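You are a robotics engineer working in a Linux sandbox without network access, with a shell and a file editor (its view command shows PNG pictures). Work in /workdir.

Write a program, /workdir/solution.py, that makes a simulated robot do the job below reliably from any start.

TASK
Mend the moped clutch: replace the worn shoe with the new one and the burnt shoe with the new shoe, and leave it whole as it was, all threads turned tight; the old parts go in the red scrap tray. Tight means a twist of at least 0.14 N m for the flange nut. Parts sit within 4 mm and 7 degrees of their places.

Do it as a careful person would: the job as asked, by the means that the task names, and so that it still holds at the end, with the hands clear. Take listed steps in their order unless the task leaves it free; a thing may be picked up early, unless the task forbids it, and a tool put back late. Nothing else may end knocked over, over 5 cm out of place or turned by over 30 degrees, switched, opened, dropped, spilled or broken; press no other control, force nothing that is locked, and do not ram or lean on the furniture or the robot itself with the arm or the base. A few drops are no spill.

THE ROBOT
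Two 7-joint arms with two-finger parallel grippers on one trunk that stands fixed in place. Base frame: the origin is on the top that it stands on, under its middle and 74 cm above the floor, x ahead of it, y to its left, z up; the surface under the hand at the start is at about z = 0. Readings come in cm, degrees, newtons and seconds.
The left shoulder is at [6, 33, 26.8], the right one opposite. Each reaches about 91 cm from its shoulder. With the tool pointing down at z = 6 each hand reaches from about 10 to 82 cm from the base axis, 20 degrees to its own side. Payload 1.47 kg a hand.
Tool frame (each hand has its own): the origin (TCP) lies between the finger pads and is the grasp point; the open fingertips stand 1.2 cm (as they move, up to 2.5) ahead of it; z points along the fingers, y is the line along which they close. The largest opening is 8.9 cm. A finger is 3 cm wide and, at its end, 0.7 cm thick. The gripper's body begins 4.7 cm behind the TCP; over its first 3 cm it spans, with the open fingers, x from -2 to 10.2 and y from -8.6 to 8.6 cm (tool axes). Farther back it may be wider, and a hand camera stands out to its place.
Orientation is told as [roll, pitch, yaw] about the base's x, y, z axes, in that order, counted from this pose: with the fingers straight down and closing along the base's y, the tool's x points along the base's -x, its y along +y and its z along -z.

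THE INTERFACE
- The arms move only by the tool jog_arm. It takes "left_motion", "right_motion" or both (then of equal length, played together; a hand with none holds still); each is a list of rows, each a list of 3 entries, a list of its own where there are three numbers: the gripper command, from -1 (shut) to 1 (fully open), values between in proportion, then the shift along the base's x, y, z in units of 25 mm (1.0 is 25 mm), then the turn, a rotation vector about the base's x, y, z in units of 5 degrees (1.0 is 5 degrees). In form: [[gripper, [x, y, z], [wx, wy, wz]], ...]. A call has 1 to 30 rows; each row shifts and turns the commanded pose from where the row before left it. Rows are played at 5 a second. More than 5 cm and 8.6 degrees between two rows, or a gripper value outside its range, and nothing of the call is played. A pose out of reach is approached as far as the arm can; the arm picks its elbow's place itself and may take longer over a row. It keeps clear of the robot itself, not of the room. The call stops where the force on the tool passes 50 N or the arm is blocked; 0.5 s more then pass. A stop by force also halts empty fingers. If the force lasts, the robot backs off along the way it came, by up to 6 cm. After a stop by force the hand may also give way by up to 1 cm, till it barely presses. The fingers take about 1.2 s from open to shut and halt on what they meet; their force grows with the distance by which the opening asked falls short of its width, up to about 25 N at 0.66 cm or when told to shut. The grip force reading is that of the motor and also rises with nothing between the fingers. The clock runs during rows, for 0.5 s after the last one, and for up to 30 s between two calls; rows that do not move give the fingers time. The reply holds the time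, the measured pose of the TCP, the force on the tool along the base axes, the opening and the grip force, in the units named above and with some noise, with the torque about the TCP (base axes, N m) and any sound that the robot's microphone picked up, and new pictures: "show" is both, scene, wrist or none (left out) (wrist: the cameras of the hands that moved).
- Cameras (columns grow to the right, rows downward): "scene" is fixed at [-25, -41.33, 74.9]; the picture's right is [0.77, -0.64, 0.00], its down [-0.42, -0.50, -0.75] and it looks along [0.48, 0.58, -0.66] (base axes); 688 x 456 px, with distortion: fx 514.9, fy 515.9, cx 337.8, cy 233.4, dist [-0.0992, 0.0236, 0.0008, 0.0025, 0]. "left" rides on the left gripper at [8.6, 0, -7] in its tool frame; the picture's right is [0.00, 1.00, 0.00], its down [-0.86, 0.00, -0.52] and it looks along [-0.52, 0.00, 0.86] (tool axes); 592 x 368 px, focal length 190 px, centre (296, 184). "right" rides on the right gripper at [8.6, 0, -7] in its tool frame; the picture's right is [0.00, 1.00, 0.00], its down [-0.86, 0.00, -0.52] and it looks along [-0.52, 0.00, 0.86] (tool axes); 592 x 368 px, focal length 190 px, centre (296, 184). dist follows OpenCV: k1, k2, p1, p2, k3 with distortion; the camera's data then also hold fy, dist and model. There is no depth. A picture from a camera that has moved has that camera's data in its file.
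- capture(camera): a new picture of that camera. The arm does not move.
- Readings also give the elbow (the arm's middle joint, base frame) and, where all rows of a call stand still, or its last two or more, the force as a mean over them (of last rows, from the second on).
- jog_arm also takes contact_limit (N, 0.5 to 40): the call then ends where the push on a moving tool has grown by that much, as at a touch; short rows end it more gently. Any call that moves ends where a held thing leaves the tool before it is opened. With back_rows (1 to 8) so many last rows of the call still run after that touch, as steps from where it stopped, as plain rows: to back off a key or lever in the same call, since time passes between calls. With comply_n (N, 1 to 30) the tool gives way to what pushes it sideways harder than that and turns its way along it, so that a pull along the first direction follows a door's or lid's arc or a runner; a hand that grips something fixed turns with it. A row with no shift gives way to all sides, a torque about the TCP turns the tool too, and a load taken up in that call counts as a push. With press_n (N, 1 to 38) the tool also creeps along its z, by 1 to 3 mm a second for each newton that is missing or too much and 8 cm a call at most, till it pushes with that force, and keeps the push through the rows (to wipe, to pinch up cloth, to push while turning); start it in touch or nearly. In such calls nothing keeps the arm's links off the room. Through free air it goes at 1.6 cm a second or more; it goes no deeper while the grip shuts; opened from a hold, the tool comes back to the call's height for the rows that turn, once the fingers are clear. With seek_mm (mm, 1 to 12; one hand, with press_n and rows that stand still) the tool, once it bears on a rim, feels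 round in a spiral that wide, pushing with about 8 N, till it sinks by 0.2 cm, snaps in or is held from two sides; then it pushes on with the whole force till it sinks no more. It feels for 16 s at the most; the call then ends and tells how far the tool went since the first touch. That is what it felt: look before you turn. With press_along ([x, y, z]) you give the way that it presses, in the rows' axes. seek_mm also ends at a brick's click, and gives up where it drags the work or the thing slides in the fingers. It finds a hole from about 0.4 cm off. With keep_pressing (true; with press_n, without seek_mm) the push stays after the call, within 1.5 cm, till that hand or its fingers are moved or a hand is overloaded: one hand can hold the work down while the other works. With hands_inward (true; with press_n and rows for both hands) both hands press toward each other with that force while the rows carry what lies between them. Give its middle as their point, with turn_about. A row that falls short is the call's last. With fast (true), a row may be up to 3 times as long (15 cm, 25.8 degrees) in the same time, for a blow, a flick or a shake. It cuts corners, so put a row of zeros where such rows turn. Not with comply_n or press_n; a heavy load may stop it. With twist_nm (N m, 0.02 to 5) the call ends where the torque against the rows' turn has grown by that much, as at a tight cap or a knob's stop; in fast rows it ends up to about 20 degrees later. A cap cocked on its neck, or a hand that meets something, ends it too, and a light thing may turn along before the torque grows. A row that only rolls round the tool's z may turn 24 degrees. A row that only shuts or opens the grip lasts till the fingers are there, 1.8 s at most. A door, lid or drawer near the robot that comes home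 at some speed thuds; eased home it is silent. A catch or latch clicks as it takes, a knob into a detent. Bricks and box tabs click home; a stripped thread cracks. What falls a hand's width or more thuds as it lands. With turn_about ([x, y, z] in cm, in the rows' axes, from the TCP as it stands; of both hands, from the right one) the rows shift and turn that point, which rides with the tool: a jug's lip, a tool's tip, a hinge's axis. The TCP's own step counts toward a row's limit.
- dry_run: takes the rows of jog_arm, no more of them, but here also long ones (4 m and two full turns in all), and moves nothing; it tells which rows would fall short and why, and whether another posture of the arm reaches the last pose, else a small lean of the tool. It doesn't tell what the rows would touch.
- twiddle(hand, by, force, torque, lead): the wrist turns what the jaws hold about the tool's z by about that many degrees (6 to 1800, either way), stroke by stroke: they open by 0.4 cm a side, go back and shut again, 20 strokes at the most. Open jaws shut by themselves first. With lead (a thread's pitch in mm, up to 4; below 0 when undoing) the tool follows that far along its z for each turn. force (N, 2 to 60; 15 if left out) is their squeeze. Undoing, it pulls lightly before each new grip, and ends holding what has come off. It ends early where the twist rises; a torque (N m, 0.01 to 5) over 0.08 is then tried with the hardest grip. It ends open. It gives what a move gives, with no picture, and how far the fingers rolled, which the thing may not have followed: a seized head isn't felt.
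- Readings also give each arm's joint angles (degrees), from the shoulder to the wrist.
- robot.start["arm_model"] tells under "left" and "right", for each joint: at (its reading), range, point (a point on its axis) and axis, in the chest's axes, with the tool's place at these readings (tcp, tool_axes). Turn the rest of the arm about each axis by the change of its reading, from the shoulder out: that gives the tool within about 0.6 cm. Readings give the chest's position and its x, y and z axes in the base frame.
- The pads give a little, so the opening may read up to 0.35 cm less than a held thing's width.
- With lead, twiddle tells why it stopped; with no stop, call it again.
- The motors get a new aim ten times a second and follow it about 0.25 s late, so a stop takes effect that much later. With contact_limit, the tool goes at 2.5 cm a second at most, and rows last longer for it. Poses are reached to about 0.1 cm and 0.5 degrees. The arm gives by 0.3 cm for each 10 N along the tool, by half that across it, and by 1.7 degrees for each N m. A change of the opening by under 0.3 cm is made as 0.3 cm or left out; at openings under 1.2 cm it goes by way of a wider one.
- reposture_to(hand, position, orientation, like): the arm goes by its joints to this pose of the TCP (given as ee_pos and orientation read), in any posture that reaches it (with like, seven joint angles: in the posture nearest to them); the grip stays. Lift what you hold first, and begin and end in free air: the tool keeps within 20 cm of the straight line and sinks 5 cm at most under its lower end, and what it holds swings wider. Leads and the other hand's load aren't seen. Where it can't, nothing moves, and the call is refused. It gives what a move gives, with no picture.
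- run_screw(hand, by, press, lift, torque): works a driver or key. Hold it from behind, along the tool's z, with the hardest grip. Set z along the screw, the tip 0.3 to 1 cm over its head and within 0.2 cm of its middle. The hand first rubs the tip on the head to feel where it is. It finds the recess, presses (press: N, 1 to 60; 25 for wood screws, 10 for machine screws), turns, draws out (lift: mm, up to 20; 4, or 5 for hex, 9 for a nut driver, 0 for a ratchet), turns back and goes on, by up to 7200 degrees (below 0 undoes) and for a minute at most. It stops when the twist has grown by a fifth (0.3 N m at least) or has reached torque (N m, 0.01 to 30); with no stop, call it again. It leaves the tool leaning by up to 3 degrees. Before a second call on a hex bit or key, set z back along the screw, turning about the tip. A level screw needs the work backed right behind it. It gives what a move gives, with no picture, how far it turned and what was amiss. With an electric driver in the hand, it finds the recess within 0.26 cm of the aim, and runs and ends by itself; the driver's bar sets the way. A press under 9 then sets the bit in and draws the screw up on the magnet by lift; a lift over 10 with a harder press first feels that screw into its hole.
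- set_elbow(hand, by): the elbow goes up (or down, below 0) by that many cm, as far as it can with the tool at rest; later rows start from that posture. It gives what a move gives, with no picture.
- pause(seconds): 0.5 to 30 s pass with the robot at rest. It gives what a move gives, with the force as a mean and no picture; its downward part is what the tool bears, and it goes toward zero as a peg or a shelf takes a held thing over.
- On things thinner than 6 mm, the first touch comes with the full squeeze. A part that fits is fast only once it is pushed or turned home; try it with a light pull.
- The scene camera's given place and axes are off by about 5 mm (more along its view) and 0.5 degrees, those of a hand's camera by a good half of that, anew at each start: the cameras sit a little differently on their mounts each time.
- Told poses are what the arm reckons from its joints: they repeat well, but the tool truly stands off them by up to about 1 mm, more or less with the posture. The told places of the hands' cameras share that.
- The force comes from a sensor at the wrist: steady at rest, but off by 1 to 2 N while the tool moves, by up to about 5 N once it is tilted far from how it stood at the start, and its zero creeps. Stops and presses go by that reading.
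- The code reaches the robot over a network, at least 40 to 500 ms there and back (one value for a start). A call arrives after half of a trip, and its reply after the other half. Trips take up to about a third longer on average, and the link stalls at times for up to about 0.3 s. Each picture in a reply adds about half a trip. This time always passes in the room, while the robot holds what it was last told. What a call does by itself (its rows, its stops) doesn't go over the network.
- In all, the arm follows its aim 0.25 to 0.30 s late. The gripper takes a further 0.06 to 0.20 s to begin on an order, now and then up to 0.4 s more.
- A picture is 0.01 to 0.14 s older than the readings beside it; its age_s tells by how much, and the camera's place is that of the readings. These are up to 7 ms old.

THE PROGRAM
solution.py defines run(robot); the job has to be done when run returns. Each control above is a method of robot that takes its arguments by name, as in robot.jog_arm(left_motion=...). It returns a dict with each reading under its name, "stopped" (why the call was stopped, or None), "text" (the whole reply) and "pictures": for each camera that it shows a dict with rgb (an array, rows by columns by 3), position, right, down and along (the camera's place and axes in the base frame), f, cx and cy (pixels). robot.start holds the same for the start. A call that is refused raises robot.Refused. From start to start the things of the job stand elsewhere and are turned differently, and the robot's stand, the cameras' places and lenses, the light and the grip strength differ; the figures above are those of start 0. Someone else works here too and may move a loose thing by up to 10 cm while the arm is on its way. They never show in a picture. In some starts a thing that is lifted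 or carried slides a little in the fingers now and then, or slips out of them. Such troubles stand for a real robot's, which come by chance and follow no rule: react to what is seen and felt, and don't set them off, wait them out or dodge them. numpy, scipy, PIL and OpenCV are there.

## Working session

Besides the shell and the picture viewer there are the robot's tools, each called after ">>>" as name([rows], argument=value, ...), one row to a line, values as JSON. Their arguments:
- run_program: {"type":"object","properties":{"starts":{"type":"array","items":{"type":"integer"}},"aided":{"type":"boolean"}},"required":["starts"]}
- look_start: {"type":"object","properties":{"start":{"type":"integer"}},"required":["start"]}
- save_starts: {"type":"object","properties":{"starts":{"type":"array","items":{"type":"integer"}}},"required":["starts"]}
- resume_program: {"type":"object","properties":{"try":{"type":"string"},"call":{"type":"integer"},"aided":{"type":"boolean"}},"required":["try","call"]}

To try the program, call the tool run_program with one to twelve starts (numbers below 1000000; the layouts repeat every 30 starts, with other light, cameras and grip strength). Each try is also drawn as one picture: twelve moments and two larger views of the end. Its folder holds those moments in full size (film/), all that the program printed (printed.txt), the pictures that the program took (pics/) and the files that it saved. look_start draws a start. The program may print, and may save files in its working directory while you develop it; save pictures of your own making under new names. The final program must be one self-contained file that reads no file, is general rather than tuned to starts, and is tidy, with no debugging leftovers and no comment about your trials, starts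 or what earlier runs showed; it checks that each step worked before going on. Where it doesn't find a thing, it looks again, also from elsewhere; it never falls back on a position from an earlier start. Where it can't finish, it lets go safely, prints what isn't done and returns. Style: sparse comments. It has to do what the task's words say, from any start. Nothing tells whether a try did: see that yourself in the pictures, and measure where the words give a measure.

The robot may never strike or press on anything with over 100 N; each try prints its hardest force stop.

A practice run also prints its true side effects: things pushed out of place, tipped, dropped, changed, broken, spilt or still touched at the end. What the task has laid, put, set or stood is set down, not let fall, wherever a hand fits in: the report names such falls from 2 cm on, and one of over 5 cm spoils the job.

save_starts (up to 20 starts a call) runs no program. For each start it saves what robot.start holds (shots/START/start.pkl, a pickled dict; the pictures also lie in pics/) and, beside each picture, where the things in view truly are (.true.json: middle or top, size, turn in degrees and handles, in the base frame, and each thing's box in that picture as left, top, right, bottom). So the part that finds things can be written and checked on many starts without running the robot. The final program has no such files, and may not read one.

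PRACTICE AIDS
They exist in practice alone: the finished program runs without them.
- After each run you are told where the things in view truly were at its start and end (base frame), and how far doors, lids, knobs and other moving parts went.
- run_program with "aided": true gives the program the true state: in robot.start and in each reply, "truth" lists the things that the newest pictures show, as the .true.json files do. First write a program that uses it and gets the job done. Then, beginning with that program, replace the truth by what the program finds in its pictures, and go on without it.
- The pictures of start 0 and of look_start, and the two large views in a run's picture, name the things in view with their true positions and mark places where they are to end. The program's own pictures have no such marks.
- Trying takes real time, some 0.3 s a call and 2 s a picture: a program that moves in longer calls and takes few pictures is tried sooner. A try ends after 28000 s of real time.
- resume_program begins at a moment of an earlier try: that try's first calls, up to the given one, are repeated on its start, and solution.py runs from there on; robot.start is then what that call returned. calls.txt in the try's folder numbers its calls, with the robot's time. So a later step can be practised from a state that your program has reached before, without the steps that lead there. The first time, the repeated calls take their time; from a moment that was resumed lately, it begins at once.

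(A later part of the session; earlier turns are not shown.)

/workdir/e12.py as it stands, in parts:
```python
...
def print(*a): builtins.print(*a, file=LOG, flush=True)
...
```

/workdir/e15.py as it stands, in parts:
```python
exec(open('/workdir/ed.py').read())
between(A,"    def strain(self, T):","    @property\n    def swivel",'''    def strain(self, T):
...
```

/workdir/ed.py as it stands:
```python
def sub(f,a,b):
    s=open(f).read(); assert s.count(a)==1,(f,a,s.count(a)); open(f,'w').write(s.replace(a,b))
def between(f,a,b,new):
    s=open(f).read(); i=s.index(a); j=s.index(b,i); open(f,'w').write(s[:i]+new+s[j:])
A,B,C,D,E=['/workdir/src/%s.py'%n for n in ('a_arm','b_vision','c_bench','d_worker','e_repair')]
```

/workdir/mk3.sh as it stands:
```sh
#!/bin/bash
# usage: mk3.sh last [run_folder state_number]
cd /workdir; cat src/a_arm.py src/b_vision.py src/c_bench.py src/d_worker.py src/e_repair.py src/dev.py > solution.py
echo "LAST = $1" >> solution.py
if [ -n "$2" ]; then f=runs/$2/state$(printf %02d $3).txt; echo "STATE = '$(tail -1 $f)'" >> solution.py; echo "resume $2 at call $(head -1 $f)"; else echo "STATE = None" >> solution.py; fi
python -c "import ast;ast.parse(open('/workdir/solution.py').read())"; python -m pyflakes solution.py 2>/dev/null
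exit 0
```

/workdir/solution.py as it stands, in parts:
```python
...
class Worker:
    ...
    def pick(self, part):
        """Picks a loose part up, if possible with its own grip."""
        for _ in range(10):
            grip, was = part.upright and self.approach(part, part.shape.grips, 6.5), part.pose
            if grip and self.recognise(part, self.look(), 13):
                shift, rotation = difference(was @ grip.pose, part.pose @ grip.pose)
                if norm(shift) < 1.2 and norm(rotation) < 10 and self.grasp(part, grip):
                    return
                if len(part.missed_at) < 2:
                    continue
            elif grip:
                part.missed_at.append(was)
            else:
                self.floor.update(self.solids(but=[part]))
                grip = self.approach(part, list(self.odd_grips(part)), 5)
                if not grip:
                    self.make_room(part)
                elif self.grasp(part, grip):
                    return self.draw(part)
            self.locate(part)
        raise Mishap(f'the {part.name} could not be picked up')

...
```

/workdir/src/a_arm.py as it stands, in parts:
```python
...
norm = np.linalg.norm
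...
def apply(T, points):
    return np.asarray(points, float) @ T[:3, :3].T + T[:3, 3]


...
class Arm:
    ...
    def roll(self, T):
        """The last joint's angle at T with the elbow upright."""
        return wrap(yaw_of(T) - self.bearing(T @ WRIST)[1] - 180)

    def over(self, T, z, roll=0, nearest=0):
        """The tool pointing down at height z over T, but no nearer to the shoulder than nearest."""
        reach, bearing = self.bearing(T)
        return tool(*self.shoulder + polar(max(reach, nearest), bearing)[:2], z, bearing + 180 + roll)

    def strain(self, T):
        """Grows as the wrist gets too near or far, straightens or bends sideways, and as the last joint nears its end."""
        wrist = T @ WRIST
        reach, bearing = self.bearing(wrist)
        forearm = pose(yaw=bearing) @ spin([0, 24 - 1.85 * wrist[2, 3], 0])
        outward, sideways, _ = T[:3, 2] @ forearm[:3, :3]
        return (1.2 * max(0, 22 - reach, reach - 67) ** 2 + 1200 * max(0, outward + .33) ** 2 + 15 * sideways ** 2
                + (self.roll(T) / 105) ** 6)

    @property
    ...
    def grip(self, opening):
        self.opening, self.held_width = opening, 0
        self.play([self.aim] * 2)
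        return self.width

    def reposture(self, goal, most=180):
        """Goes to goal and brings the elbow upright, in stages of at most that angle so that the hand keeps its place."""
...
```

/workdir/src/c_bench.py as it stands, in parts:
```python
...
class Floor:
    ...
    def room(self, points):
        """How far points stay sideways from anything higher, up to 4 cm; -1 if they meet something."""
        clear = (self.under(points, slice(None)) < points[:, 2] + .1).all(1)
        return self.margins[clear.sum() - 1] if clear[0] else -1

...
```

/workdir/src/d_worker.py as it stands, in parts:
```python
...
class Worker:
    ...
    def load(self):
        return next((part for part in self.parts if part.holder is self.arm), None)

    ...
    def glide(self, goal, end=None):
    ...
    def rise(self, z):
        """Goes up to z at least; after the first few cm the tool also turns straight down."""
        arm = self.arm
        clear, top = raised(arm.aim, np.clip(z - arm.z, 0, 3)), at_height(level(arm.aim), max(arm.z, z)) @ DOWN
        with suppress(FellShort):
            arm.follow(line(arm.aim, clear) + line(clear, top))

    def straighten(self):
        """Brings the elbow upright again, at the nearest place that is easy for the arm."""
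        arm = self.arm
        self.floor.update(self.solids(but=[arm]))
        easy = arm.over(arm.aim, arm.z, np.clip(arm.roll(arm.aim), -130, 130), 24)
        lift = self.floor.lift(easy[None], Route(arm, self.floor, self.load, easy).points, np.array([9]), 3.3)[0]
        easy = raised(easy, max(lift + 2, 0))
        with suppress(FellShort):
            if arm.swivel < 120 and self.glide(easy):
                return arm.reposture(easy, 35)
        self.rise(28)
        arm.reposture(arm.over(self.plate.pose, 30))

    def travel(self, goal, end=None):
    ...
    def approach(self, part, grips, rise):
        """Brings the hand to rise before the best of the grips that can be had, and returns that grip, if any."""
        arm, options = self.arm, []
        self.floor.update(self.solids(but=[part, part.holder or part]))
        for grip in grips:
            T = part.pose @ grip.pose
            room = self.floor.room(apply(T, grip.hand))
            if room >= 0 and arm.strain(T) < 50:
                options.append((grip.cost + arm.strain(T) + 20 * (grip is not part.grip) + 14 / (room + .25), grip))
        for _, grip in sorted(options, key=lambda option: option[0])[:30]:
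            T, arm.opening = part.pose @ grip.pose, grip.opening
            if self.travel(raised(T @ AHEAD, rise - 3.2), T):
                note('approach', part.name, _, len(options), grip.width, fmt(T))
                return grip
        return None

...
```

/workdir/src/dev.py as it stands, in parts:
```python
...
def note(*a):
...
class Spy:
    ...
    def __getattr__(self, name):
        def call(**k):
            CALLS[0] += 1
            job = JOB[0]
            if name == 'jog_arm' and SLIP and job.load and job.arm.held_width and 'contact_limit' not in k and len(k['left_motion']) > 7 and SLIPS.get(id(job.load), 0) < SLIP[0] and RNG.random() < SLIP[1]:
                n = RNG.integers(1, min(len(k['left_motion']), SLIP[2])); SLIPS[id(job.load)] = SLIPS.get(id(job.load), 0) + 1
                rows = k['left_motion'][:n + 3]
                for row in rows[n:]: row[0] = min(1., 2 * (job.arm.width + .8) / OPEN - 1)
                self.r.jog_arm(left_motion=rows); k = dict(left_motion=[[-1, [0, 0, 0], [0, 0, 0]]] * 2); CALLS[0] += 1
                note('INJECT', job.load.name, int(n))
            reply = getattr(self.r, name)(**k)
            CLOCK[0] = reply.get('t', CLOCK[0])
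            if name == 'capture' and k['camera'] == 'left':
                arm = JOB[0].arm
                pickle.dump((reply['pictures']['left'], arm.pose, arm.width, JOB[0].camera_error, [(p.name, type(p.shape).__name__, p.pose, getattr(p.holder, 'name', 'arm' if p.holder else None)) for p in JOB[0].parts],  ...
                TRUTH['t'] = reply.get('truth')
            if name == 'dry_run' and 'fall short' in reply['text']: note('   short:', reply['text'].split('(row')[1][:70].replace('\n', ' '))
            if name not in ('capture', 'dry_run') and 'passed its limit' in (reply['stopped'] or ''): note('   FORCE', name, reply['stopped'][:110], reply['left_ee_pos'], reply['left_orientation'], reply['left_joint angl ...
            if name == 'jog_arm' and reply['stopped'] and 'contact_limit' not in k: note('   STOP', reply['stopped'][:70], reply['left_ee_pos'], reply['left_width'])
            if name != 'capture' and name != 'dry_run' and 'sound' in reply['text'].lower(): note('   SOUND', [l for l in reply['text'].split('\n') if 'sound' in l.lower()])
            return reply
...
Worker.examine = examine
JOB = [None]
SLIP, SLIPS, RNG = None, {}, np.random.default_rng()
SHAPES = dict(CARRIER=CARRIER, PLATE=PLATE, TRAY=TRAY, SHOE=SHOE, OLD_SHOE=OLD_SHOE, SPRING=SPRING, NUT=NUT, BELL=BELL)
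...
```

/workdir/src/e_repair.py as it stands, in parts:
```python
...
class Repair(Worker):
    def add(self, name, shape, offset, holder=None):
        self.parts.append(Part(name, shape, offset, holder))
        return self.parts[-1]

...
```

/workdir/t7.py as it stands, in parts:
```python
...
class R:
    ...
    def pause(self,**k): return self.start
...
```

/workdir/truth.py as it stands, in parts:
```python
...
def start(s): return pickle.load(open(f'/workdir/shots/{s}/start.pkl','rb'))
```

```bash
cd /workdir && python - <<'E'
s=open('src/dev.py').read()
a="            if name == 'jog_arm' and reply['stopped'] and 'contact_limit' not in k:"
b="            if name == 'jog_arm' and 'contact_limit' in k and VERBOSE: note('   touch', len(k['left_motion']), (reply['stopped'] or '-')[:260], reply['left_ee_pos'], reply['left_orientation'], reply['left_wrist_force'], reply['left_joint angles'])\n"
if 'VERBOSE' not in s:
    s=s.replace(a,b+a).replace("JOB = [None]","JOB = [None]\nVERBOSE = True")
open('src/dev.py','w').write(s)
E
./mk3.sh 10 059_start327 9; sed -i 's/for _ in range(10):/for _ in range(2):/' solution.py; sed -n 140,165p runs/058_start327/log.txt | cut -c1-160
```

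```text
resume 059_start327 at call 277
[182 490]    reposture [ 35. -33.   0. 172.   0.  43. -78.] [ 35. -34.  -1. 173.  -0.  42. -78.] None
[183 490]    path 20 
[184 495]    at (23.93 23.10 9.21 y-147.0 t-0.3,-0.2) [ 11. -51.  25. 178.  25.  52.  45.]
[184 495] approach new shoe 7.11 99 3.0 (23.96 23.15 2.75 y-146.9 t0.0,0.0)
[185 495] refit new shoe ok n164 0.94 d[-0.21  0.1   0.  ] r[ 0.   0.  -0.2]
[187 500] missed new shoe 4.05 2.21
[190 503]    path 1 
[191 504]    at (23.79 23.27 9.20 y-147.1 t0.2,0.0) [ 14. -50.  22. 178.  21.  52.  48.]
[191 504] approach new shoe 8.01 99 3.0 (23.75 23.26 2.75 y-147.0 t0.0,0.0)
[192 504] refit new shoe ok n163 0.94 d[ 0.02 -0.01  0.  ] r[0. 0. 0.]
[194 508] missed new shoe 4.05 2.27
[198 513]    path 9 
[199 516]    at (25.82 20.09 18.98 y-82.7 t-0.0,-0.4) [ -5. -58.  33. 160.  28.  74. 103.]
[201 516]    path 11 
[202 520]    at (25.79 20.18 18.94 y-168.3 t-0.2,0.3) [ 16. -50.  15. 162.  13.  68.  33.]
[204 520]    path 12 
[205 524]    at (25.77 20.18 18.99 y102.0 t0.1,0.1) [ 37. -49.  -4. 162.  -3.  67. -42.]
[207 524]    path 11 
[208 528]    at (25.76 20.18 18.97 y17.1 t-0.0,0.1) [  57.  -52.  -22.  161.  -18.   70. -113.]
[209 528] refit bell ok n108 0.92 d[ 0.07  0.06 -0.01] r[ 0.  0. -0.]
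[209 528]    found new shoe 1.16 [24.67 21.84  1.4 ] yaw 38 tilt 0 TRUE ([24.7, 21.7, 1.4], 38.0, 0)
[210 528]    path 27 
[211 543]    at (23.78 23.27 9.26 y-146.6 t-0.4,-0.1) [ 15. -50.  19. 178.  19.  52.  49.]
[211 543] approach new shoe 7.9 99 3.0 (23.78 23.25 2.75 y-146.9 t0.0,0.0)
[212 543] refit new shoe ok n160 0.92 d[-0.03 -0.02  0.  ] r[ 0.   0.  -0.2]
[215 554] gripped new shoe 3.0 0.03 [ 1.1 -0.7 -0.2]
```

>>> resume_program(try="059_start327", call=277, aided=true)

```text
start 327: the program ran to its end; ended at 746 s after 69 calls; force stops 0; side effects: none; picture: runs/060_start327/film.png
truly, at the start (base frame, cm): new shoe middle [25.2, -1.8, 1.4], turned 154.0 degrees; blue shoe spring middle [14.7, 5.7, 5.9], turned 175.0 degrees; clutch bell middle [14.5, 3.0, 6.1], turned -90.0 degrees; flange nut middle [14.5, 3.0, 9.3], turned -90.0 degrees; worn shoe middle [16.4, 2.8, 4.9], turned -90.0 degrees; burnt shoe middle [12.6, 3.2, 4.9], turned 90.0 degrees; red scrap tray top [15.5, -16.5, 0.4], turned -90.0 degrees; clutch leaflet middle [43.6, 2.9, 13.3], turned -86.0 degrees; red plug cap middle [26.4, 43.8, 3.4], turned -90.0 degrees; long head nut middle [21.0, 40.6, 2.1], turned -90.0 degrees; red scrap tray middle [15.5, -16.5, 1.3], turned -90.0 degrees
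truly, at the end (base frame, cm): new shoe middle [16.5, 2.8, 4.9], turned -90.0 degrees; new shoe middle [12.3, 21.4, 1.4], turned 68.0 degrees; blue shoe spring middle [25.9, 8.0, 0.5], turned 115.0 degrees; blue shoe spring middle [34.1, -26.0, 0.5], turned 176.0 degrees; clutch bell middle [38.0, 33.9, 2.5], turned -90.0 degrees; flange nut middle [22.0, 16.0, 0.7], turned -30.0 degrees; worn shoe middle [20.3, -16.9, 1.8], turned 135.0 degrees; burnt shoe middle [13.8, -17.7, 1.8], turned 136.0 degrees; red scrap tray top [15.5, -16.5, 0.4], turned -90.0 degrees; clutch leaflet middle [43.6, 2.9, 13.3], turned -86.0 degrees; long head nut middle [21.0, 40.6, 2.1], turned -90.0 degrees; thick washer middle [15.8, 40.6, 2.1], turned -90.0 degrees; hollow dowel middle [10.6, 40.6, 1.6], turned -90.0 degrees; red plug cap middle [26.4, 43.8, 3.4], turned -90.0 degrees; red scrap tray middle [15.5, -16.5, 1.3], turned -90.0 degrees; long head nut middle [21.0, 45.0, 2.1], turned -90.0 degrees
FAILED Mishap('the new shoe could not be picked up')
```

```bash
cd /workdir && grep -v "   path" runs/060_start327/log.txt | cut -c1-420 | head -30
```

```text
[278 630] ===== 10 fitting a new shoe for the burnt shoe real 1
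[280 636]    at (10.89 18.31 9.37 y110.6 t9.5,3.3) [ 60. -53.  15. 178.  13.  65.  -8.]
[280 636] approach new shoe 43.89 33 3.0 (10.72 18.80 2.96 y110.6 t9.4,3.5)
[281 636] refit new shoe ok n152 0.99 d[-0.04  0.17  0.  ] r[0.  0.  0.5]
[282 638]    touch 8 - [10.91, 18.43, 6.09] [0.1, -10.0, 111.0] [0.8, -0.7, -0.5] [58.1, -46.3, 19.9, 181.1, 18.0, 55.1, -9.9]
[283 640]    touch 17 - [10.89, 18.42, 5.96] [0.1, -9.9, 111.1] [0.6, -0.7, -0.7] [55.6, -46.6, 23.7, 181.0, 21.4, 55.4, -12.2]
[283 640] missed new shoe 4.12 3.0
[287 644]    at (10.89 18.47 9.38 y111.0 t9.4,3.3) [ 55. -55.  22. 178.  18.  67. -12.]
[287 644] approach new shoe 44.85 33 3.0 (10.69 18.95 2.96 y111.1 t9.3,3.6)
[288 644] refit new shoe ok n153 0.99 d[ 0.01 -0.   -0.01] r[ 0.  0. -0.]
[289 647]    touch 8 - [10.9, 18.43, 6.09] [0.2, -10.0, 111.0] [1.1, -0.7, -0.8] [55.7, -47.0, 23.5, 180.9, 21.1, 56.0, -12.1]
[290 648]    touch 17 - [10.9, 18.45, 5.86] [0.2, -10.0, 111.0] [1.0, -0.7, -0.6] [55.8, -46.5, 23.6, 181.1, 21.3, 55.2, -12.1]
[290 648] missed new shoe 4.12 2.91
[295 658]    at (18.47 13.62 18.97 y-106.8 t-0.2,0.2) [ 10. -64.  39. 160.  35.  80.  96.]
[298 662]    at (18.53 13.71 19.00 y167.7 t0.2,0.1) [ 31. -54.  23. 162.  19.  71.  26.]
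[301 666]    at (18.50 13.66 18.96 y77.9 t0.1,-0.1) [ 53. -50.   4. 163.   3.  68. -48.]
[304 670]    at (18.51 13.71 18.96 y-7.3 t0.1,-0.0) [  73.  -52.  -15.  162.  -12.   69. -119.]
[305 670] refit bell BAD n0 0.00 d[0. 0. 0.] r[0. 0. 0.]
[305 670] refit bell ok n58 0.87 d[ 0.26 -0.01 -0.01] r[ 0.   0.  -0.3]
[305 670]    found new shoe 1.13 [12.21 21.48  1.4 ] yaw 68 tilt 0 TRUE ([12.3, 21.4, 1.4], 68.0, 0)
[305 670] MISHAP Mishap('the new shoe could not be picked up')
[308 682]    at (10.89 18.41 9.46 y111.2 t9.0,3.4) [ 58. -55.  18. 178.  16.  66. -10.]
[308 682] approach new shoe 44.67 33 3.0 (10.71 18.92 2.96 y111.2 t9.3,3.6)
[309 682] refit new shoe ok n154 1.00 d[-0.    0.02 -0.01] r[ 0.  0. -0.]
[310 685]    touch 8 - [10.89, 18.44, 6.11] [0.1, -10.2, 111.1] [1.2, -0.9, -0.7] [57.9, -46.2, 20.0, 180.9, 18.0, 55.4, -9.9]
[311 686]    touch 17 - [10.9, 18.44, 5.92] [0.1, -10.1, 111.2] [1.1, -0.7, -0.5] [55.4, -46.4, 24.1, 180.9, 21.6, 55.4, -12.2]
[311 686] missed new shoe 4.12 2.97
[316 696]    at (18.51 13.66 19.01 y-107.0 t-0.0,-0.1) [ 11. -64.  38. 160.  35.  80.  96.]
[319 700]    at (18.50 13.65 19.03 y167.7 t0.2,0.2) [ 31. -54.  23. 162.  20.  71.  26.]
[322 704]    at (18.50 13.72 18.94 y77.7 t-0.1,-0.1) [ 53. -51.   4. 163.   3.  68. -48.]
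```

```bash
cd /workdir && grep -n "^WRIST\|^def fingertip" -A1 src/a_arm.py; python - <<'E'
import pickle
d=pickle.load(open('/workdir/shots/0/start.pkl','rb'))
print(d['arm_model']['left'])
E
cat > solution.py <<'E'
import numpy as np
def run(robot):
    r = robot.pause(seconds=.5)
    print(r['text'][:600])
    g = 2*4.1/8.9-1
    for k in range(3):
        r = robot.jog_arm(left_motion=[[g,[0,0,-.35/2.5],[0,0,0]]]*4, contact_limit=4)
        print('---', r['stopped']); print(r['text'][:900])
    print(robot.dry_run(left_motion=[[g,[0,0,-.35/2.5],[0,0,0]]]*4)['text'])
    r = robot.jog_arm(left_motion=[[g,[0,0,-.35/2.5],[0,0,0]]]*4)
    print('--- plain', r['stopped']); print(r['text'][:900])
E
```

```text
115:WRIST = pose(z=-25)
116-
--
118:def fingertip(width):
119-    return np.interp(width, [0, 2, 4, 6, OPEN], [2.48, 2.52, 2.45, 2.11, 1.25])
{'at': [63.42, -37.52, -24.62, 119.62, -14.81, 95.1, -137.85], 'range': [[-175.0, 175.0], [-116.0, 118.0], [-175.0, 175.0], [-3.0, 181.0], [-175.0, 175.0], [-95.0, 178.0], [-175.0, 175.0]], 'point': [[6.0, 33.0, 0.0], [6.0, 33.0, 0.0], [-1.98, 48.96, 23.24], [1.67, 46.55, 26.15], [27.8, 25.59, 36.67], [27.8, 25.59, 36.67], [33.45, 20.5, 26.97]], 'axis': [[0.0, 0.0, -1.0], [0.8943, 0.4474, 0.0], [0.2725, -0.5447, -0.7931], [0.6653, 0.7022, -0.2537], [-0.7389, 0.6678, -0.0893], [0.6704, 0.742, 0.0009], [-0.0009, -0.0005, 1.0]], 'slides': [False, False, False, False, False, False, False], 'tcp': [33.46, 20.51, 11.99], 'tool_axes': [[-1.0, -0.0008, -0.0009], [-0.0008, 1.0, 0.0005], [0.0009, 0.0005, -1.0]]}
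```

>>> resume_program(try="060_start327", call=282, aided=true)

```text
start 327: the program ran to its end; ended at 644 s after 6 calls; force stops 0; side effects: none; picture: runs/061_start327/film.png
truly, at the start (base frame, cm): new shoe middle [25.2, -1.8, 1.4], turned 154.0 degrees; blue shoe spring middle [14.7, 5.7, 5.9], turned 175.0 degrees; clutch bell middle [14.5, 3.0, 6.1], turned -90.0 degrees; flange nut middle [14.5, 3.0, 9.3], turned -90.0 degrees; worn shoe middle [16.4, 2.8, 4.9], turned -90.0 degrees; burnt shoe middle [12.6, 3.2, 4.9], turned 90.0 degrees; red scrap tray top [15.5, -16.5, 0.4], turned -90.0 degrees; clutch leaflet middle [43.6, 2.9, 13.3], turned -86.0 degrees; red plug cap middle [26.4, 43.8, 3.4], turned -90.0 degrees; long head nut middle [21.0, 40.6, 2.1], turned -90.0 degrees; red scrap tray middle [15.5, -16.5, 1.3], turned -90.0 degrees
truly, at the end (base frame, cm): new shoe middle [16.5, 2.8, 4.9], turned -90.0 degrees; new shoe middle [12.3, 21.4, 1.4], turned 68.0 degrees; blue shoe spring middle [25.9, 8.0, 0.5], turned 115.0 degrees; blue shoe spring middle [34.1, -26.0, 0.5], turned 176.0 degrees; clutch bell middle [38.0, 33.9, 2.5], turned -90.0 degrees; flange nut middle [22.0, 16.0, 0.7], turned -30.0 degrees; worn shoe middle [20.3, -16.9, 1.8], turned 135.0 degrees; burnt shoe middle [13.8, -17.7, 1.8], turned 136.0 degrees; red scrap tray top [15.5, -16.5, 0.4], turned -90.0 degrees; hollow dowel middle [10.6, 40.6, 1.6], turned -90.0 degrees; hollow dowel middle [10.6, 45.0, 1.6], turned -90.0 degrees; wooden peg board middle [18.8, 47.2, 1.2], turned -90.0 degrees; clutch leaflet middle [43.6, 2.9, 13.3], turned -86.0 degrees; red scrap tray middle [15.5, -16.5, 1.3], turned -90.0 degrees
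 the arm can: row 1 (row 1: the arm would meet the robot's body; short by 0.3 cm and 0.0 degrees)
right_ee_pos: [38.02, -38.02, 35.97]
right_orientation: [-0.3, 0.1, -179.8]
right_wrist_force: [0.1, 0.0, 0.7]
right_moment: [0.03, 0.03, 0.02]
right_width: 8.87
right_gripper_force: 0.0
right_joint angles: [5.4, -30.1, -10.5, 122.7, -4.9, 87.0, -3.7]
right_elbow: [-4.09, -34.91, 54.69]
left joints allow a turn about the tool's z of: [170.0, 0.0]
chest position: [-0.0, 0.01, 26.82]
chest axes: [[1.0, 0.0, 0.0], [0.0, 1.0, 0.0], [0.0, 0.0, 1.0]]
--- None
t: 642.9
left_ee_pos: [10.9, 18.4, 5.87]
left_orientation: [0.2, -9.9, 111.1]
left_wrist_force: [0.9, -0.6, -0.6]
left_moment: [0.11, 0.13, 0.01]
left_width: 4.12
left_gripper_force: 0.1
left_joint angles: [55.9, -46.3, 23.4, 181.1, 21.1, 55.0, -11.9]
left_elbow: [-5.71, 46.61, 50.51]
left hand out of reach, approached as far as the arm can: row 1 (row 1: the arm would meet the robot's body; short by 0.3 cm and 0.0 degrees)
right_ee_pos: [38.02, -38.02, 35.97]
right_orientation: [-0.3, 0.1, -179.8]
right_wrist_force: [0.3, -0.2, 0.8]
right_moment: [0.07, 0.06, 0.01]
right_width: 8.87
right_gripper_force: 0.0
right_joint angles: [5.4, -30.1, -10.5, 122.7, -4.9, 87.0, -3.7]
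right_elbow: [-4.09, -34.91, 54.69]
left joints allow a turn about the tool's z of: [170.0, 0.0]
chest position: [-0.0, 0.01, 26.82]
chest axes: [[1.0, 0.0, 0.0], [0.0, 1.0, 0.0], [0.0, 0.0, 1.0]]
left hand would fall short: row 1, 2, 3, 4 (row 1: the arm would meet the robot's body; short by 0.3 cm and 0.0 degrees; another posture of the arm reaches the last pose)
--- plain None
t: 644.1
left_ee_pos: [10.9, 18.39, 5.87]
left_orientation: [0.2, -9.9, 111.1]
left_wrist_force: [0.9, -0.8, -0.7]
left_moment: [0.12, 0.14, 0.01]
left_width: 4.12
left_gripper_force: 0.0
left_joint angles: [55.9, -46.3, 23.4, 181.1, 21.1, 55.0, -11.9]
left_elbow: [-5.71, 46.61, 50.51]
left hand out of reach, approached as far as the arm can: row 1 (row 1: the arm would meet the robot's body; short by 0.3 cm and 0.0 degrees)
right_ee_pos: [38.02, -38.02, 35.97]
right_orientation: [-0.3, 0.1, -179.8]
right_wrist_force: [-0.1, -0.3, 0.6]
right_moment: [0.08, 0.01, 0.02]
right_width: 8.87
right_gripper_force: 0.1
right_joint angles: [5.4, -30.1, -10.5, 122.7, -4.9, 87.0, -3.7]
right_elbow: [-4.09, -34.91, 54.69]
left joints allow a turn about the tool's z of: [170.0, 0.0]
chest position: [-0.0, 0.01, 26.82]
chest axes: [[1.0, 0.0, 0.0], [0.0, 1.0, 0.0], [0.0, 0.0, 1.0]]
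```

```bash
cd /workdir && python - <<'E'
import pickle, numpy as np
from scipy.spatial.transform import Rotation as R
m=pickle.load(open('/workdir/shots/0/start.pkl','rb'))['arm_model']['left']
P=np.array(m['point']);A=np.array(m['axis'])
for q in (170,175,178,181):
    w=P[3]+R.from_rotvec(A[3]*np.radians(q-m['at'][3])).apply(P[4]-P[3])
    print(q,np.linalg.norm(w-P[0]))
E
grep -h "     at (\|   at (" runs/0[45][0-9]_start*/log.txt | python -c "
import sys,re,numpy as np
rows=[]
for l in sys.stdin:
    n=[float(x) for x in re.findall(r'-?\d+\.?\d*',l)]
    if len(n)==15: rows.append(n[2:])
r=np.array(rows); print(len(r))
hi=r[r[:,9]>=176]; print(len(hi)); print(np.round(hi[np.argsort(-hi[:,9])][:45],1))
"
```

```text
170 19.079814873026695
175 16.48393993984494
178 14.934417453940185
181 13.399637951157965
7998
78
[[ 2.430e+01  2.960e+01  9.300e+00 -1.541e+02 -3.000e-01  2.000e-01
   2.100e+01 -5.700e+01 -1.700e+01  1.810e+02 -1.600e+01  5.600e+01
   4.700e+01]
 [ 1.440e+01  1.570e+01  9.300e+00  5.260e+01 -1.000e-01 -3.000e-01
   6.800e+01 -5.400e+01 -6.000e+00  1.810e+02 -7.000e+00  5.300e+01
  -5.900e+01]
 [ 2.310e+01  4.000e+01  9.200e+00  9.330e+01 -2.570e+01 -3.100e+01
  -2.500e+01 -8.100e+01 -8.500e+01  1.810e+02 -4.500e+01  6.800e+01
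  -1.290e+02]
 [ 2.510e+01  2.710e+01  7.300e+00 -7.540e+01 -0.000e+00  1.000e-01
   1.300e+01 -4.500e+01  7.000e+00  1.810e+02  7.000e+00  4.400e+01
   1.170e+02]
 [ 2.520e+01  2.720e+01  7.300e+00 -7.510e+01  1.000e-01  1.000e-01
   1.000e+01 -4.500e+01  1.000e+01  1.810e+02  1.000e+01  4.400e+01
   1.150e+02]
 [ 1.900e+00  1.500e+01  9.200e+00 -2.650e+01 -4.000e-01 -0.000e+00
   1.180e+02 -5.900e+01 -2.300e+01  1.810e+02 -2.300e+01  5.800e+01
  -8.800e+01]
 [ 2.490e+01  2.590e+01  6.200e+00  5.880e+01  2.000e-01  3.000e-01
   3.300e+01 -4.200e+01 -2.100e+01  1.810e+02 -2.100e+01  4.200e+01
  -8.800e+01]
 [ 2.120e+01  2.060e+01  9.200e+00  1.648e+02 -3.000e-01  2.000e-01
   4.200e+01 -5.100e+01 -4.000e+00  1.800e+02 -4.000e+00  5.100e+01
   2.600e+01]
 [ 2.340e+01  3.930e+01  1.110e+01 -6.010e+01 -1.310e+01 -7.400e+00
  -3.700e+01 -5.900e+01  0.000e+00  1.800e+02  1.700e+01  6.200e+01
   7.500e+01]
 [ 2.210e+01  2.030e+01  7.400e+00  1.426e+02  2.000e-01 -2.000e-01
   4.200e+01 -4.300e+01 -6.000e+00  1.800e+02 -7.000e+00  4.300e+01
   5.000e+00]
 [ 1.500e+01  1.640e+01  9.300e+00  5.380e+01 -1.000e-01 -1.000e-01
   8.200e+01 -5.900e+01 -3.100e+01  1.800e+02 -3.100e+01  5.900e+01
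  -4.400e+01]
 [ 1.960e+01  1.470e+01  7.800e+00 -1.518e+02 -3.900e+00 -2.300e+00
   5.500e+01 -4.100e+01 -4.000e+00  1.800e+02 -3.000e+00  3.700e+01
   8.300e+01]
 [ 2.120e+01  2.050e+01  9.200e+00  1.644e+02  0.000e+00  0.000e+00
   3.800e+01 -5.100e+01  1.000e+00  1.800e+02  1.000e+00  5.100e+01
   2.300e+01]
 [ 2.410e+01  2.500e+01  9.200e+00  1.725e+02 -1.000e-01  0.000e+00
   3.000e+01 -5.100e+01 -1.000e+01  1.800e+02 -9.000e+00  5.200e+01
   2.200e+01]
 [ 2.340e+01  2.350e+01  9.200e+00 -1.490e+02  1.000e-01 -2.000e-01
   2.800e+01 -5.000e+01  2.000e+00  1.800e+02  1.000e+00  5.100e+01
   5.900e+01]
 [ 1.570e+01  1.480e+01  6.100e+00 -1.411e+02 -4.000e-01  8.000e-01
   4.700e+01 -4.000e+01  2.200e+01  1.800e+02  2.400e+01  4.000e+01
   8.500e+01]
 [ 2.340e+01  3.920e+01  1.100e+01 -6.010e+01 -1.300e+01 -7.500e+00
  -3.800e+01 -5.900e+01  2.000e+00  1.800e+02  1.900e+01  6.200e+01
   7.400e+01]
 [ 1.750e+01  1.480e+01  6.500e+00 -1.319e+02 -7.700e+00  6.500e+00
   8.200e+01 -4.800e+01 -5.000e+01  1.790e+02 -3.800e+01  4.300e+01
   1.200e+02]
 [ 2.530e+01  2.650e+01  9.200e+00 -1.334e+02  0.000e+00  0.000e+00
   1.900e+01 -4.800e+01 -0.000e+00  1.790e+02 -0.000e+00  4.900e+01
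   6.500e+01]
 [ 1.320e+01  1.370e+01  7.700e+00 -1.389e+02  3.000e-01 -1.000e-01
   6.100e+01 -4.400e+01  1.300e+01  1.790e+02  1.200e+01  4.500e+01
   1.030e+02]
 [ 1.510e+01  1.640e+01  9.300e+00  5.440e+01 -1.000e-01 -3.000e-01
   8.800e+01 -6.200e+01 -3.800e+01  1.790e+02 -3.800e+01  6.300e+01
  -3.800e+01]
 [ 2.030e+01  1.810e+01  9.300e+00  1.002e+02 -1.000e-01  1.000e-01
   5.800e+01 -4.800e+01 -1.700e+01  1.780e+02 -1.600e+01  5.000e+01
  -2.200e+01]
 [ 2.470e+01  2.370e+01  9.200e+00 -1.170e+02  1.000e-01 -3.000e-01
   2.200e+01 -4.600e+01  7.000e+00  1.780e+02  6.000e+00  4.800e+01
   8.500e+01]
 [ 2.010e+01  1.620e+01  6.200e+00  1.754e+02 -0.000e+00 -1.000e-01
   4.900e+01 -3.400e+01  2.000e+00  1.780e+02  2.000e+00  3.600e+01
   4.400e+01]
 [ 8.900e+00  1.150e+01  6.300e+00  1.226e+02  2.000e-01  1.000e-01
   9.500e+01 -3.600e+01 -2.000e+01  1.780e+02 -1.800e+01  3.800e+01
   3.700e+01]
 [ 2.400e+01  2.310e+01  9.200e+00 -1.467e+02  2.000e-01 -3.000e-01
   3.600e+01 -4.800e+01 -1.000e+01  1.780e+02 -1.000e+01  5.000e+01
   6.900e+01]
 [ 2.340e+01  2.340e+01  9.300e+00 -1.489e+02 -3.000e-01  1.000e-01
   8.000e+00 -5.400e+01  2.900e+01  1.780e+02  2.900e+01  5.600e+01
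   4.000e+01]
 [ 2.060e+01  2.360e+01  9.400e+00  9.130e+01  9.800e+00  2.000e-01
   4.900e+01 -5.100e+01 -1.000e+01  1.780e+02 -1.700e+01  6.100e+01
  -3.600e+01]
 [ 9.100e+00  1.260e+01  9.200e+00  2.900e+01 -3.000e-01  1.000e-01
   7.900e+01 -4.700e+01  3.000e+00  1.780e+02  3.000e+00  4.900e+01
  -7.200e+01]
 [ 2.400e+01  2.320e+01  9.200e+00 -1.468e+02 -3.000e-01 -1.000e-01
   1.100e+01 -5.000e+01  2.500e+01  1.780e+02  2.400e+01  5.200e+01
   4.500e+01]
 [ 9.100e+00  1.170e+01  6.200e+00  1.153e+02 -1.000e-01  0.000e+00
   6.300e+01 -3.800e+01  2.800e+01  1.780e+02  2.700e+01  4.000e+01
  -1.000e+00]
 [ 6.600e+00  1.580e+01  9.400e+00  4.780e+01  7.100e+00 -6.900e+00
   8.400e+01 -5.100e+01  1.600e+01  1.780e+02  7.000e+00  6.000e+01
  -4.300e+01]
 [ 1.130e+01  1.250e+01  6.300e+00 -1.320e+02  0.000e+00 -1.000e-01
   5.500e+01 -4.000e+01  3.200e+01  1.780e+02  3.000e+01  4.200e+01
   1.040e+02]
 [ 1.120e+01  1.180e+01  6.200e+00  1.158e+02  0.000e+00  1.000e-01
   8.200e+01 -3.500e+01 -8.000e+00  1.780e+02 -8.000e+00  3.700e+01
   1.700e+01]
 [ 4.400e+00  1.220e+01  9.200e+00 -6.990e+01  0.000e+00 -1.000e-01
   9.800e+01 -4.600e+01 -6.000e+00  1.780e+02 -6.000e+00  4.800e+01
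  -1.520e+02]
 [ 1.110e+01  1.170e+01  6.200e+00  1.153e+02 -2.000e-01  1.000e-01
   6.600e+01 -3.500e+01  1.500e+01  1.780e+02  1.500e+01  3.700e+01
   2.000e+00]
 [ 1.090e+01  1.840e+01  9.400e+00  1.115e+02  9.100e+00  3.600e+00
   5.800e+01 -5.500e+01  1.800e+01  1.780e+02  1.600e+01  6.600e+01
  -9.000e+00]
 [ 1.090e+01  1.840e+01  9.400e+00  1.111e+02  9.600e+00  3.600e+00
   5.700e+01 -5.400e+01  1.800e+01  1.780e+02  1.600e+01  6.600e+01
  -1.000e+01]
 [ 1.090e+01  1.840e+01  9.400e+00  1.111e+02  9.300e+00  3.700e+00
   5.500e+01 -5.500e+01  2.100e+01  1.780e+02  1.800e+01  6.600e+01
  -1.200e+01]
 [ 1.100e+01  1.840e+01  9.400e+00  1.110e+02  9.300e+00  3.700e+00
   5.700e+01 -5.400e+01  1.800e+01  1.780e+02  1.600e+01  6.600e+01
  -1.000e+01]
 [ 1.090e+01  1.830e+01  9.400e+00  1.106e+02  9.100e+00  3.300e+00
   6.100e+01 -5.400e+01  1.400e+01  1.780e+02  1.200e+01  6.500e+01
  -7.000e+00]
 [ 2.020e+01  1.810e+01  9.200e+00  1.005e+02 -2.000e-01 -0.000e+00
   5.700e+01 -4.900e+01 -1.600e+01  1.780e+02 -1.500e+01  5.000e+01
  -2.300e+01]
 [ 2.380e+01  2.330e+01  9.300e+00 -1.466e+02 -4.000e-01 -1.000e-01
   1.500e+01 -5.000e+01  1.900e+01  1.780e+02  1.900e+01  5.200e+01
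   4.900e+01]
 [ 2.380e+01  2.330e+01  9.200e+00 -1.471e+02  2.000e-01  0.000e+00
   1.400e+01 -5.000e+01  2.200e+01  1.780e+02  2.100e+01  5.200e+01
   4.800e+01]
 [ 2.390e+01  2.310e+01  9.200e+00 -1.470e+02 -3.000e-01 -2.000e-01
   1.100e+01 -5.100e+01  2.500e+01  1.780e+02  2.500e+01  5.200e+01
   4.500e+01]]
```

```bash
cd /workdir && python - <<'E'
import glob,json,numpy as np
seen={}
for f in sorted(glob.glob('/workdir/shots/*/pics/*.true.json')+glob.glob('/workdir/shots/*/*.true.json')):
    s=int(f.split('/')[3]); d=json.load(open(f))
    things=d if isinstance(d,list) else d.get('things',d)
    for t in things:
        if t['name']=='new shoe' and 'centre' in t:
            seen.setdefault(s%30,set()).add((round(t['centre'][0]),round(t['centre'][1]),t['yaw']))
for k in sorted(seen): print(k,[(x,y,w,round(np.hypot(x-6,y-33))) for x,y,w in sorted(seen[k])])
E
grep -n "strain(" src/*.py | cut -c1-170
```

```text
0 [(14, 18, -110.0, 17), (27, 23, -31.0, 23)]
1 [(12, 16, 147.0, 18), (38, 12, 123.0, 38)]
2 [(30, 13, -3.0, 31), (33, 0, 47.0, 43)]
3 [(16, 19, 130.0, 17), (28, 7, -69.0, 34)]
4 [(16, 26, -87.0, 12), (35, 8, -37.0, 38)]
5 [(22, 28, 61.0, 17), (38, 29, 106.0, 32)]
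6 [(20, 23, -142.0, 17), (40, 23, -158.0, 35)]
7 [(0, 20, -164.0, 14), (22, 28, 166.0, 17)]
8 [(13, 17, -123.0, 17), (30, 16, -57.0, 29)]
9 [(10, 17, -138.0, 16), (38, 9, 171.0, 40)]
10 [(17, 15, -124.0, 21), (48, 18, -173.0, 45)]
11 [(12, 8, 8.0, 26), (34, 17, 73.0, 32)]
12 [(15, 20, -56.0, 16), (38, 2, 130.0, 45)]
13 [(34, 26, 74.0, 29)]
14 [(21, 19, -10.0, 21), (34, 19, 91.0, 31)]
15 [(20, 13, 48.0, 24), (33, -1, 104.0, 43)]
16 [(25, 24, -125.0, 21), (28, 12, -41.0, 30)]
17 [(1, 11, 89.0, 23), (27, 27, 143.0, 22)]
18 [(6, 13, 115.0, 20), (30, 32, 127.0, 24)]
19 [(16, 8, 126.0, 27), (19, 23, -120.0, 16)]
20 [(4, 22, 169.0, 11), (30, 6, -39.0, 36)]
21 [(22, 23, 45.0, 19), (32, 3, 173.0, 40)]
22 [(3, 16, 171.0, 17), (24, 18, 25.0, 23)]
23 [(6, 18, -115.0, 15), (41, 26, -91.0, 36)]
24 [(13, 22, -172.0, 13), (30, 21, -130.0, 27)]
25 [(18, 19, -27.0, 18), (32, 18, 102.0, 30)]
26 [(19, 40, -138.0, 15), (34, 33, -18.0, 28)]
27 [(12, 21, 68.0, 13), (25, -2, 154.0, 40)]
28 [(8, 15, 17.0, 18), (33, 17, -49.0, 31)]
29 [(25, 18, 12.0, 24), (38, 16, -99.0, 36)]
src/a_arm.py:175:    def strain(self, T):
src/d_worker.py:41:                awkward = leaning and max(map(arm.strain, path)) > max(arm.strain(arm.aim), 20) + 10
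src/d_worker.py:267:            if room >= 0 and arm.strain(T) < 50:
src/d_worker.py:268:                options.append((grip.cost + arm.strain(T) + 20 * (grip is not part.grip) + 14 / (room + .25), grip))
src/d_worker.py:300:        return np.array([lean for lean in LEANS if min(self.arm.strain(T @ lean) for T in places) < 11])
src/d_worker.py:464:            within = (T for T in places if self.arm.strain(T @ inv(part.offset)) < 12)
src/d_worker.py:490:            if not upright or arm.strain(T @ own.pose) < 4:
src/e_repair.py:124:        sides = sorted((156.25, -23.75), key=lambda side: max(arm.strain(pinch(a, side)) for a in (0, SWING)))
```

```bash
cd /workdir && python - <<'E'
exec(open('/workdir/ed.py').read())
sub(A, '''        return (1.2 * max(0, 22 - reach, reach - 67) ** 2 + 1200 * max(0, outward + .33) ** 2 + 15 * sideways ** 2
                + (self.roll(T) / 105) ** 6)
''', '''        folded = np.clip(21.5 - reach, 0, 1.5)  # the elbow is at its end stop
        return (1.2 * max(0, 22 - reach, reach - 67) ** 2 + 14 * folded + 1200 * max(0, outward + .33) ** 2
                + 15 * sideways ** 2 + (self.roll(T) / 105) ** 6)
''')
sub(D, '''            room = self.floor.room(apply(T, grip.hand))
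            if room >= 0 and arm.strain(T) < 50:
                options.append((grip.cost + arm.strain(T) + 20 * (grip is not part.grip) + 14 / (room + .25), grip))
''', '''            room, strain = self.floor.room(apply(T, grip.hand)), arm.strain(T)
            if room >= 0 and strain < 60:
                doubt = sum(strain + self.chance.uniform(0, 5) for _ in part.missed_at)
                options.append((grip.cost + strain + doubt + 20 * (grip is not part.grip) + 14 / (room + .25), grip))
''')
sub(D, '''        self.rise(28)
        arm.reposture(arm.over(self.plate.pose, 30))
''', '''        middle = arm.over(self.plate.pose, 30)
        if arm.swivel > 40 or not self.glide(middle):
            self.rise(28)
        arm.reposture(middle)
''')
E
sed -i 's/^VERBOSE = True/VERBOSE = False/' src/dev.py; ./mk3.sh 10 059_start327 9
```

```text
resume 059_start327 at call 277
```

>>> resume_program(try="059_start327", call=277, aided=true)

```text
start 327: the program ran to its end; ended at 718 s after 46 calls; force stops 0; side effects: none; picture: runs/062_start327/film.png
truly, at the start (base frame, cm): new shoe middle [25.2, -1.8, 1.4], turned 154.0 degrees; blue shoe spring middle [14.7, 5.7, 5.9], turned 175.0 degrees; clutch bell middle [14.5, 3.0, 6.1], turned -90.0 degrees; flange nut middle [14.5, 3.0, 9.3], turned -90.0 degrees; worn shoe middle [16.4, 2.8, 4.9], turned -90.0 degrees; burnt shoe middle [12.6, 3.2, 4.9], turned 90.0 degrees; red scrap tray top [15.5, -16.5, 0.4], turned -90.0 degrees; clutch leaflet middle [43.6, 2.9, 13.3], turned -86.0 degrees; red plug cap middle [26.4, 43.8, 3.4], turned -90.0 degrees; long head nut middle [21.0, 40.6, 2.1], turned -90.0 degrees; red scrap tray middle [15.5, -16.5, 1.3], turned -90.0 degrees
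truly, at the end (base frame, cm): new shoe middle [16.5, 2.8, 4.9], turned -90.0 degrees; new shoe middle [12.6, 3.1, 4.9], turned 90.0 degrees; blue shoe spring middle [25.9, 8.0, 0.5], turned 115.0 degrees; blue shoe spring middle [34.1, -26.0, 0.5], turned 176.0 degrees; clutch bell middle [38.0, 33.9, 2.5], turned -90.0 degrees; flange nut middle [22.0, 16.0, 0.7], turned -30.0 degrees; worn shoe middle [20.3, -16.9, 1.8], turned 135.0 degrees; burnt shoe middle [13.8, -17.7, 1.8], turned 136.0 degrees; red scrap tray top [15.5, -16.5, 0.4], turned -90.0 degrees; red scrap tray middle [15.5, -16.5, 1.3], turned -90.0 degrees; clutch leaflet middle [43.6, 2.9, 13.3], turned -86.0 degrees; hollow dowel middle [10.6, 40.6, 1.6], turned -90.0 degrees
END
```

```bash
cd /workdir && grep "approach\|missed\|gripped\|set down\|sits" runs/062_start327/log.txt | cut -c1-160; ./mk3.sh 99
```

```text
[280 636] approach new shoe 48.04 31 3.0 (10.26 20.57 3.17 y74.6 t25.1,-6.9)
[284 644] gripped new shoe 3.15 -0.0 [ 0.9 -0.9  0.1]
[288 654] set down new shoe 0.01 (28.03 -2.02 0.01 y68.2 t0.0,0.0) (24.24 -2.03 3.18 y75.4 t25.0,-6.6)
[292 664] approach new shoe 13.3 99 3.0 (25.15 0.30 2.75 y-128.8 t0.0,0.0)
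[296 672] gripped new shoe 2.96 -0.02 [ 1.1 -1.5 -0.1]
[322 716] sits new shoe (-0.04 -0.03 0.04 y0.3 t0.6,-0.3)
```

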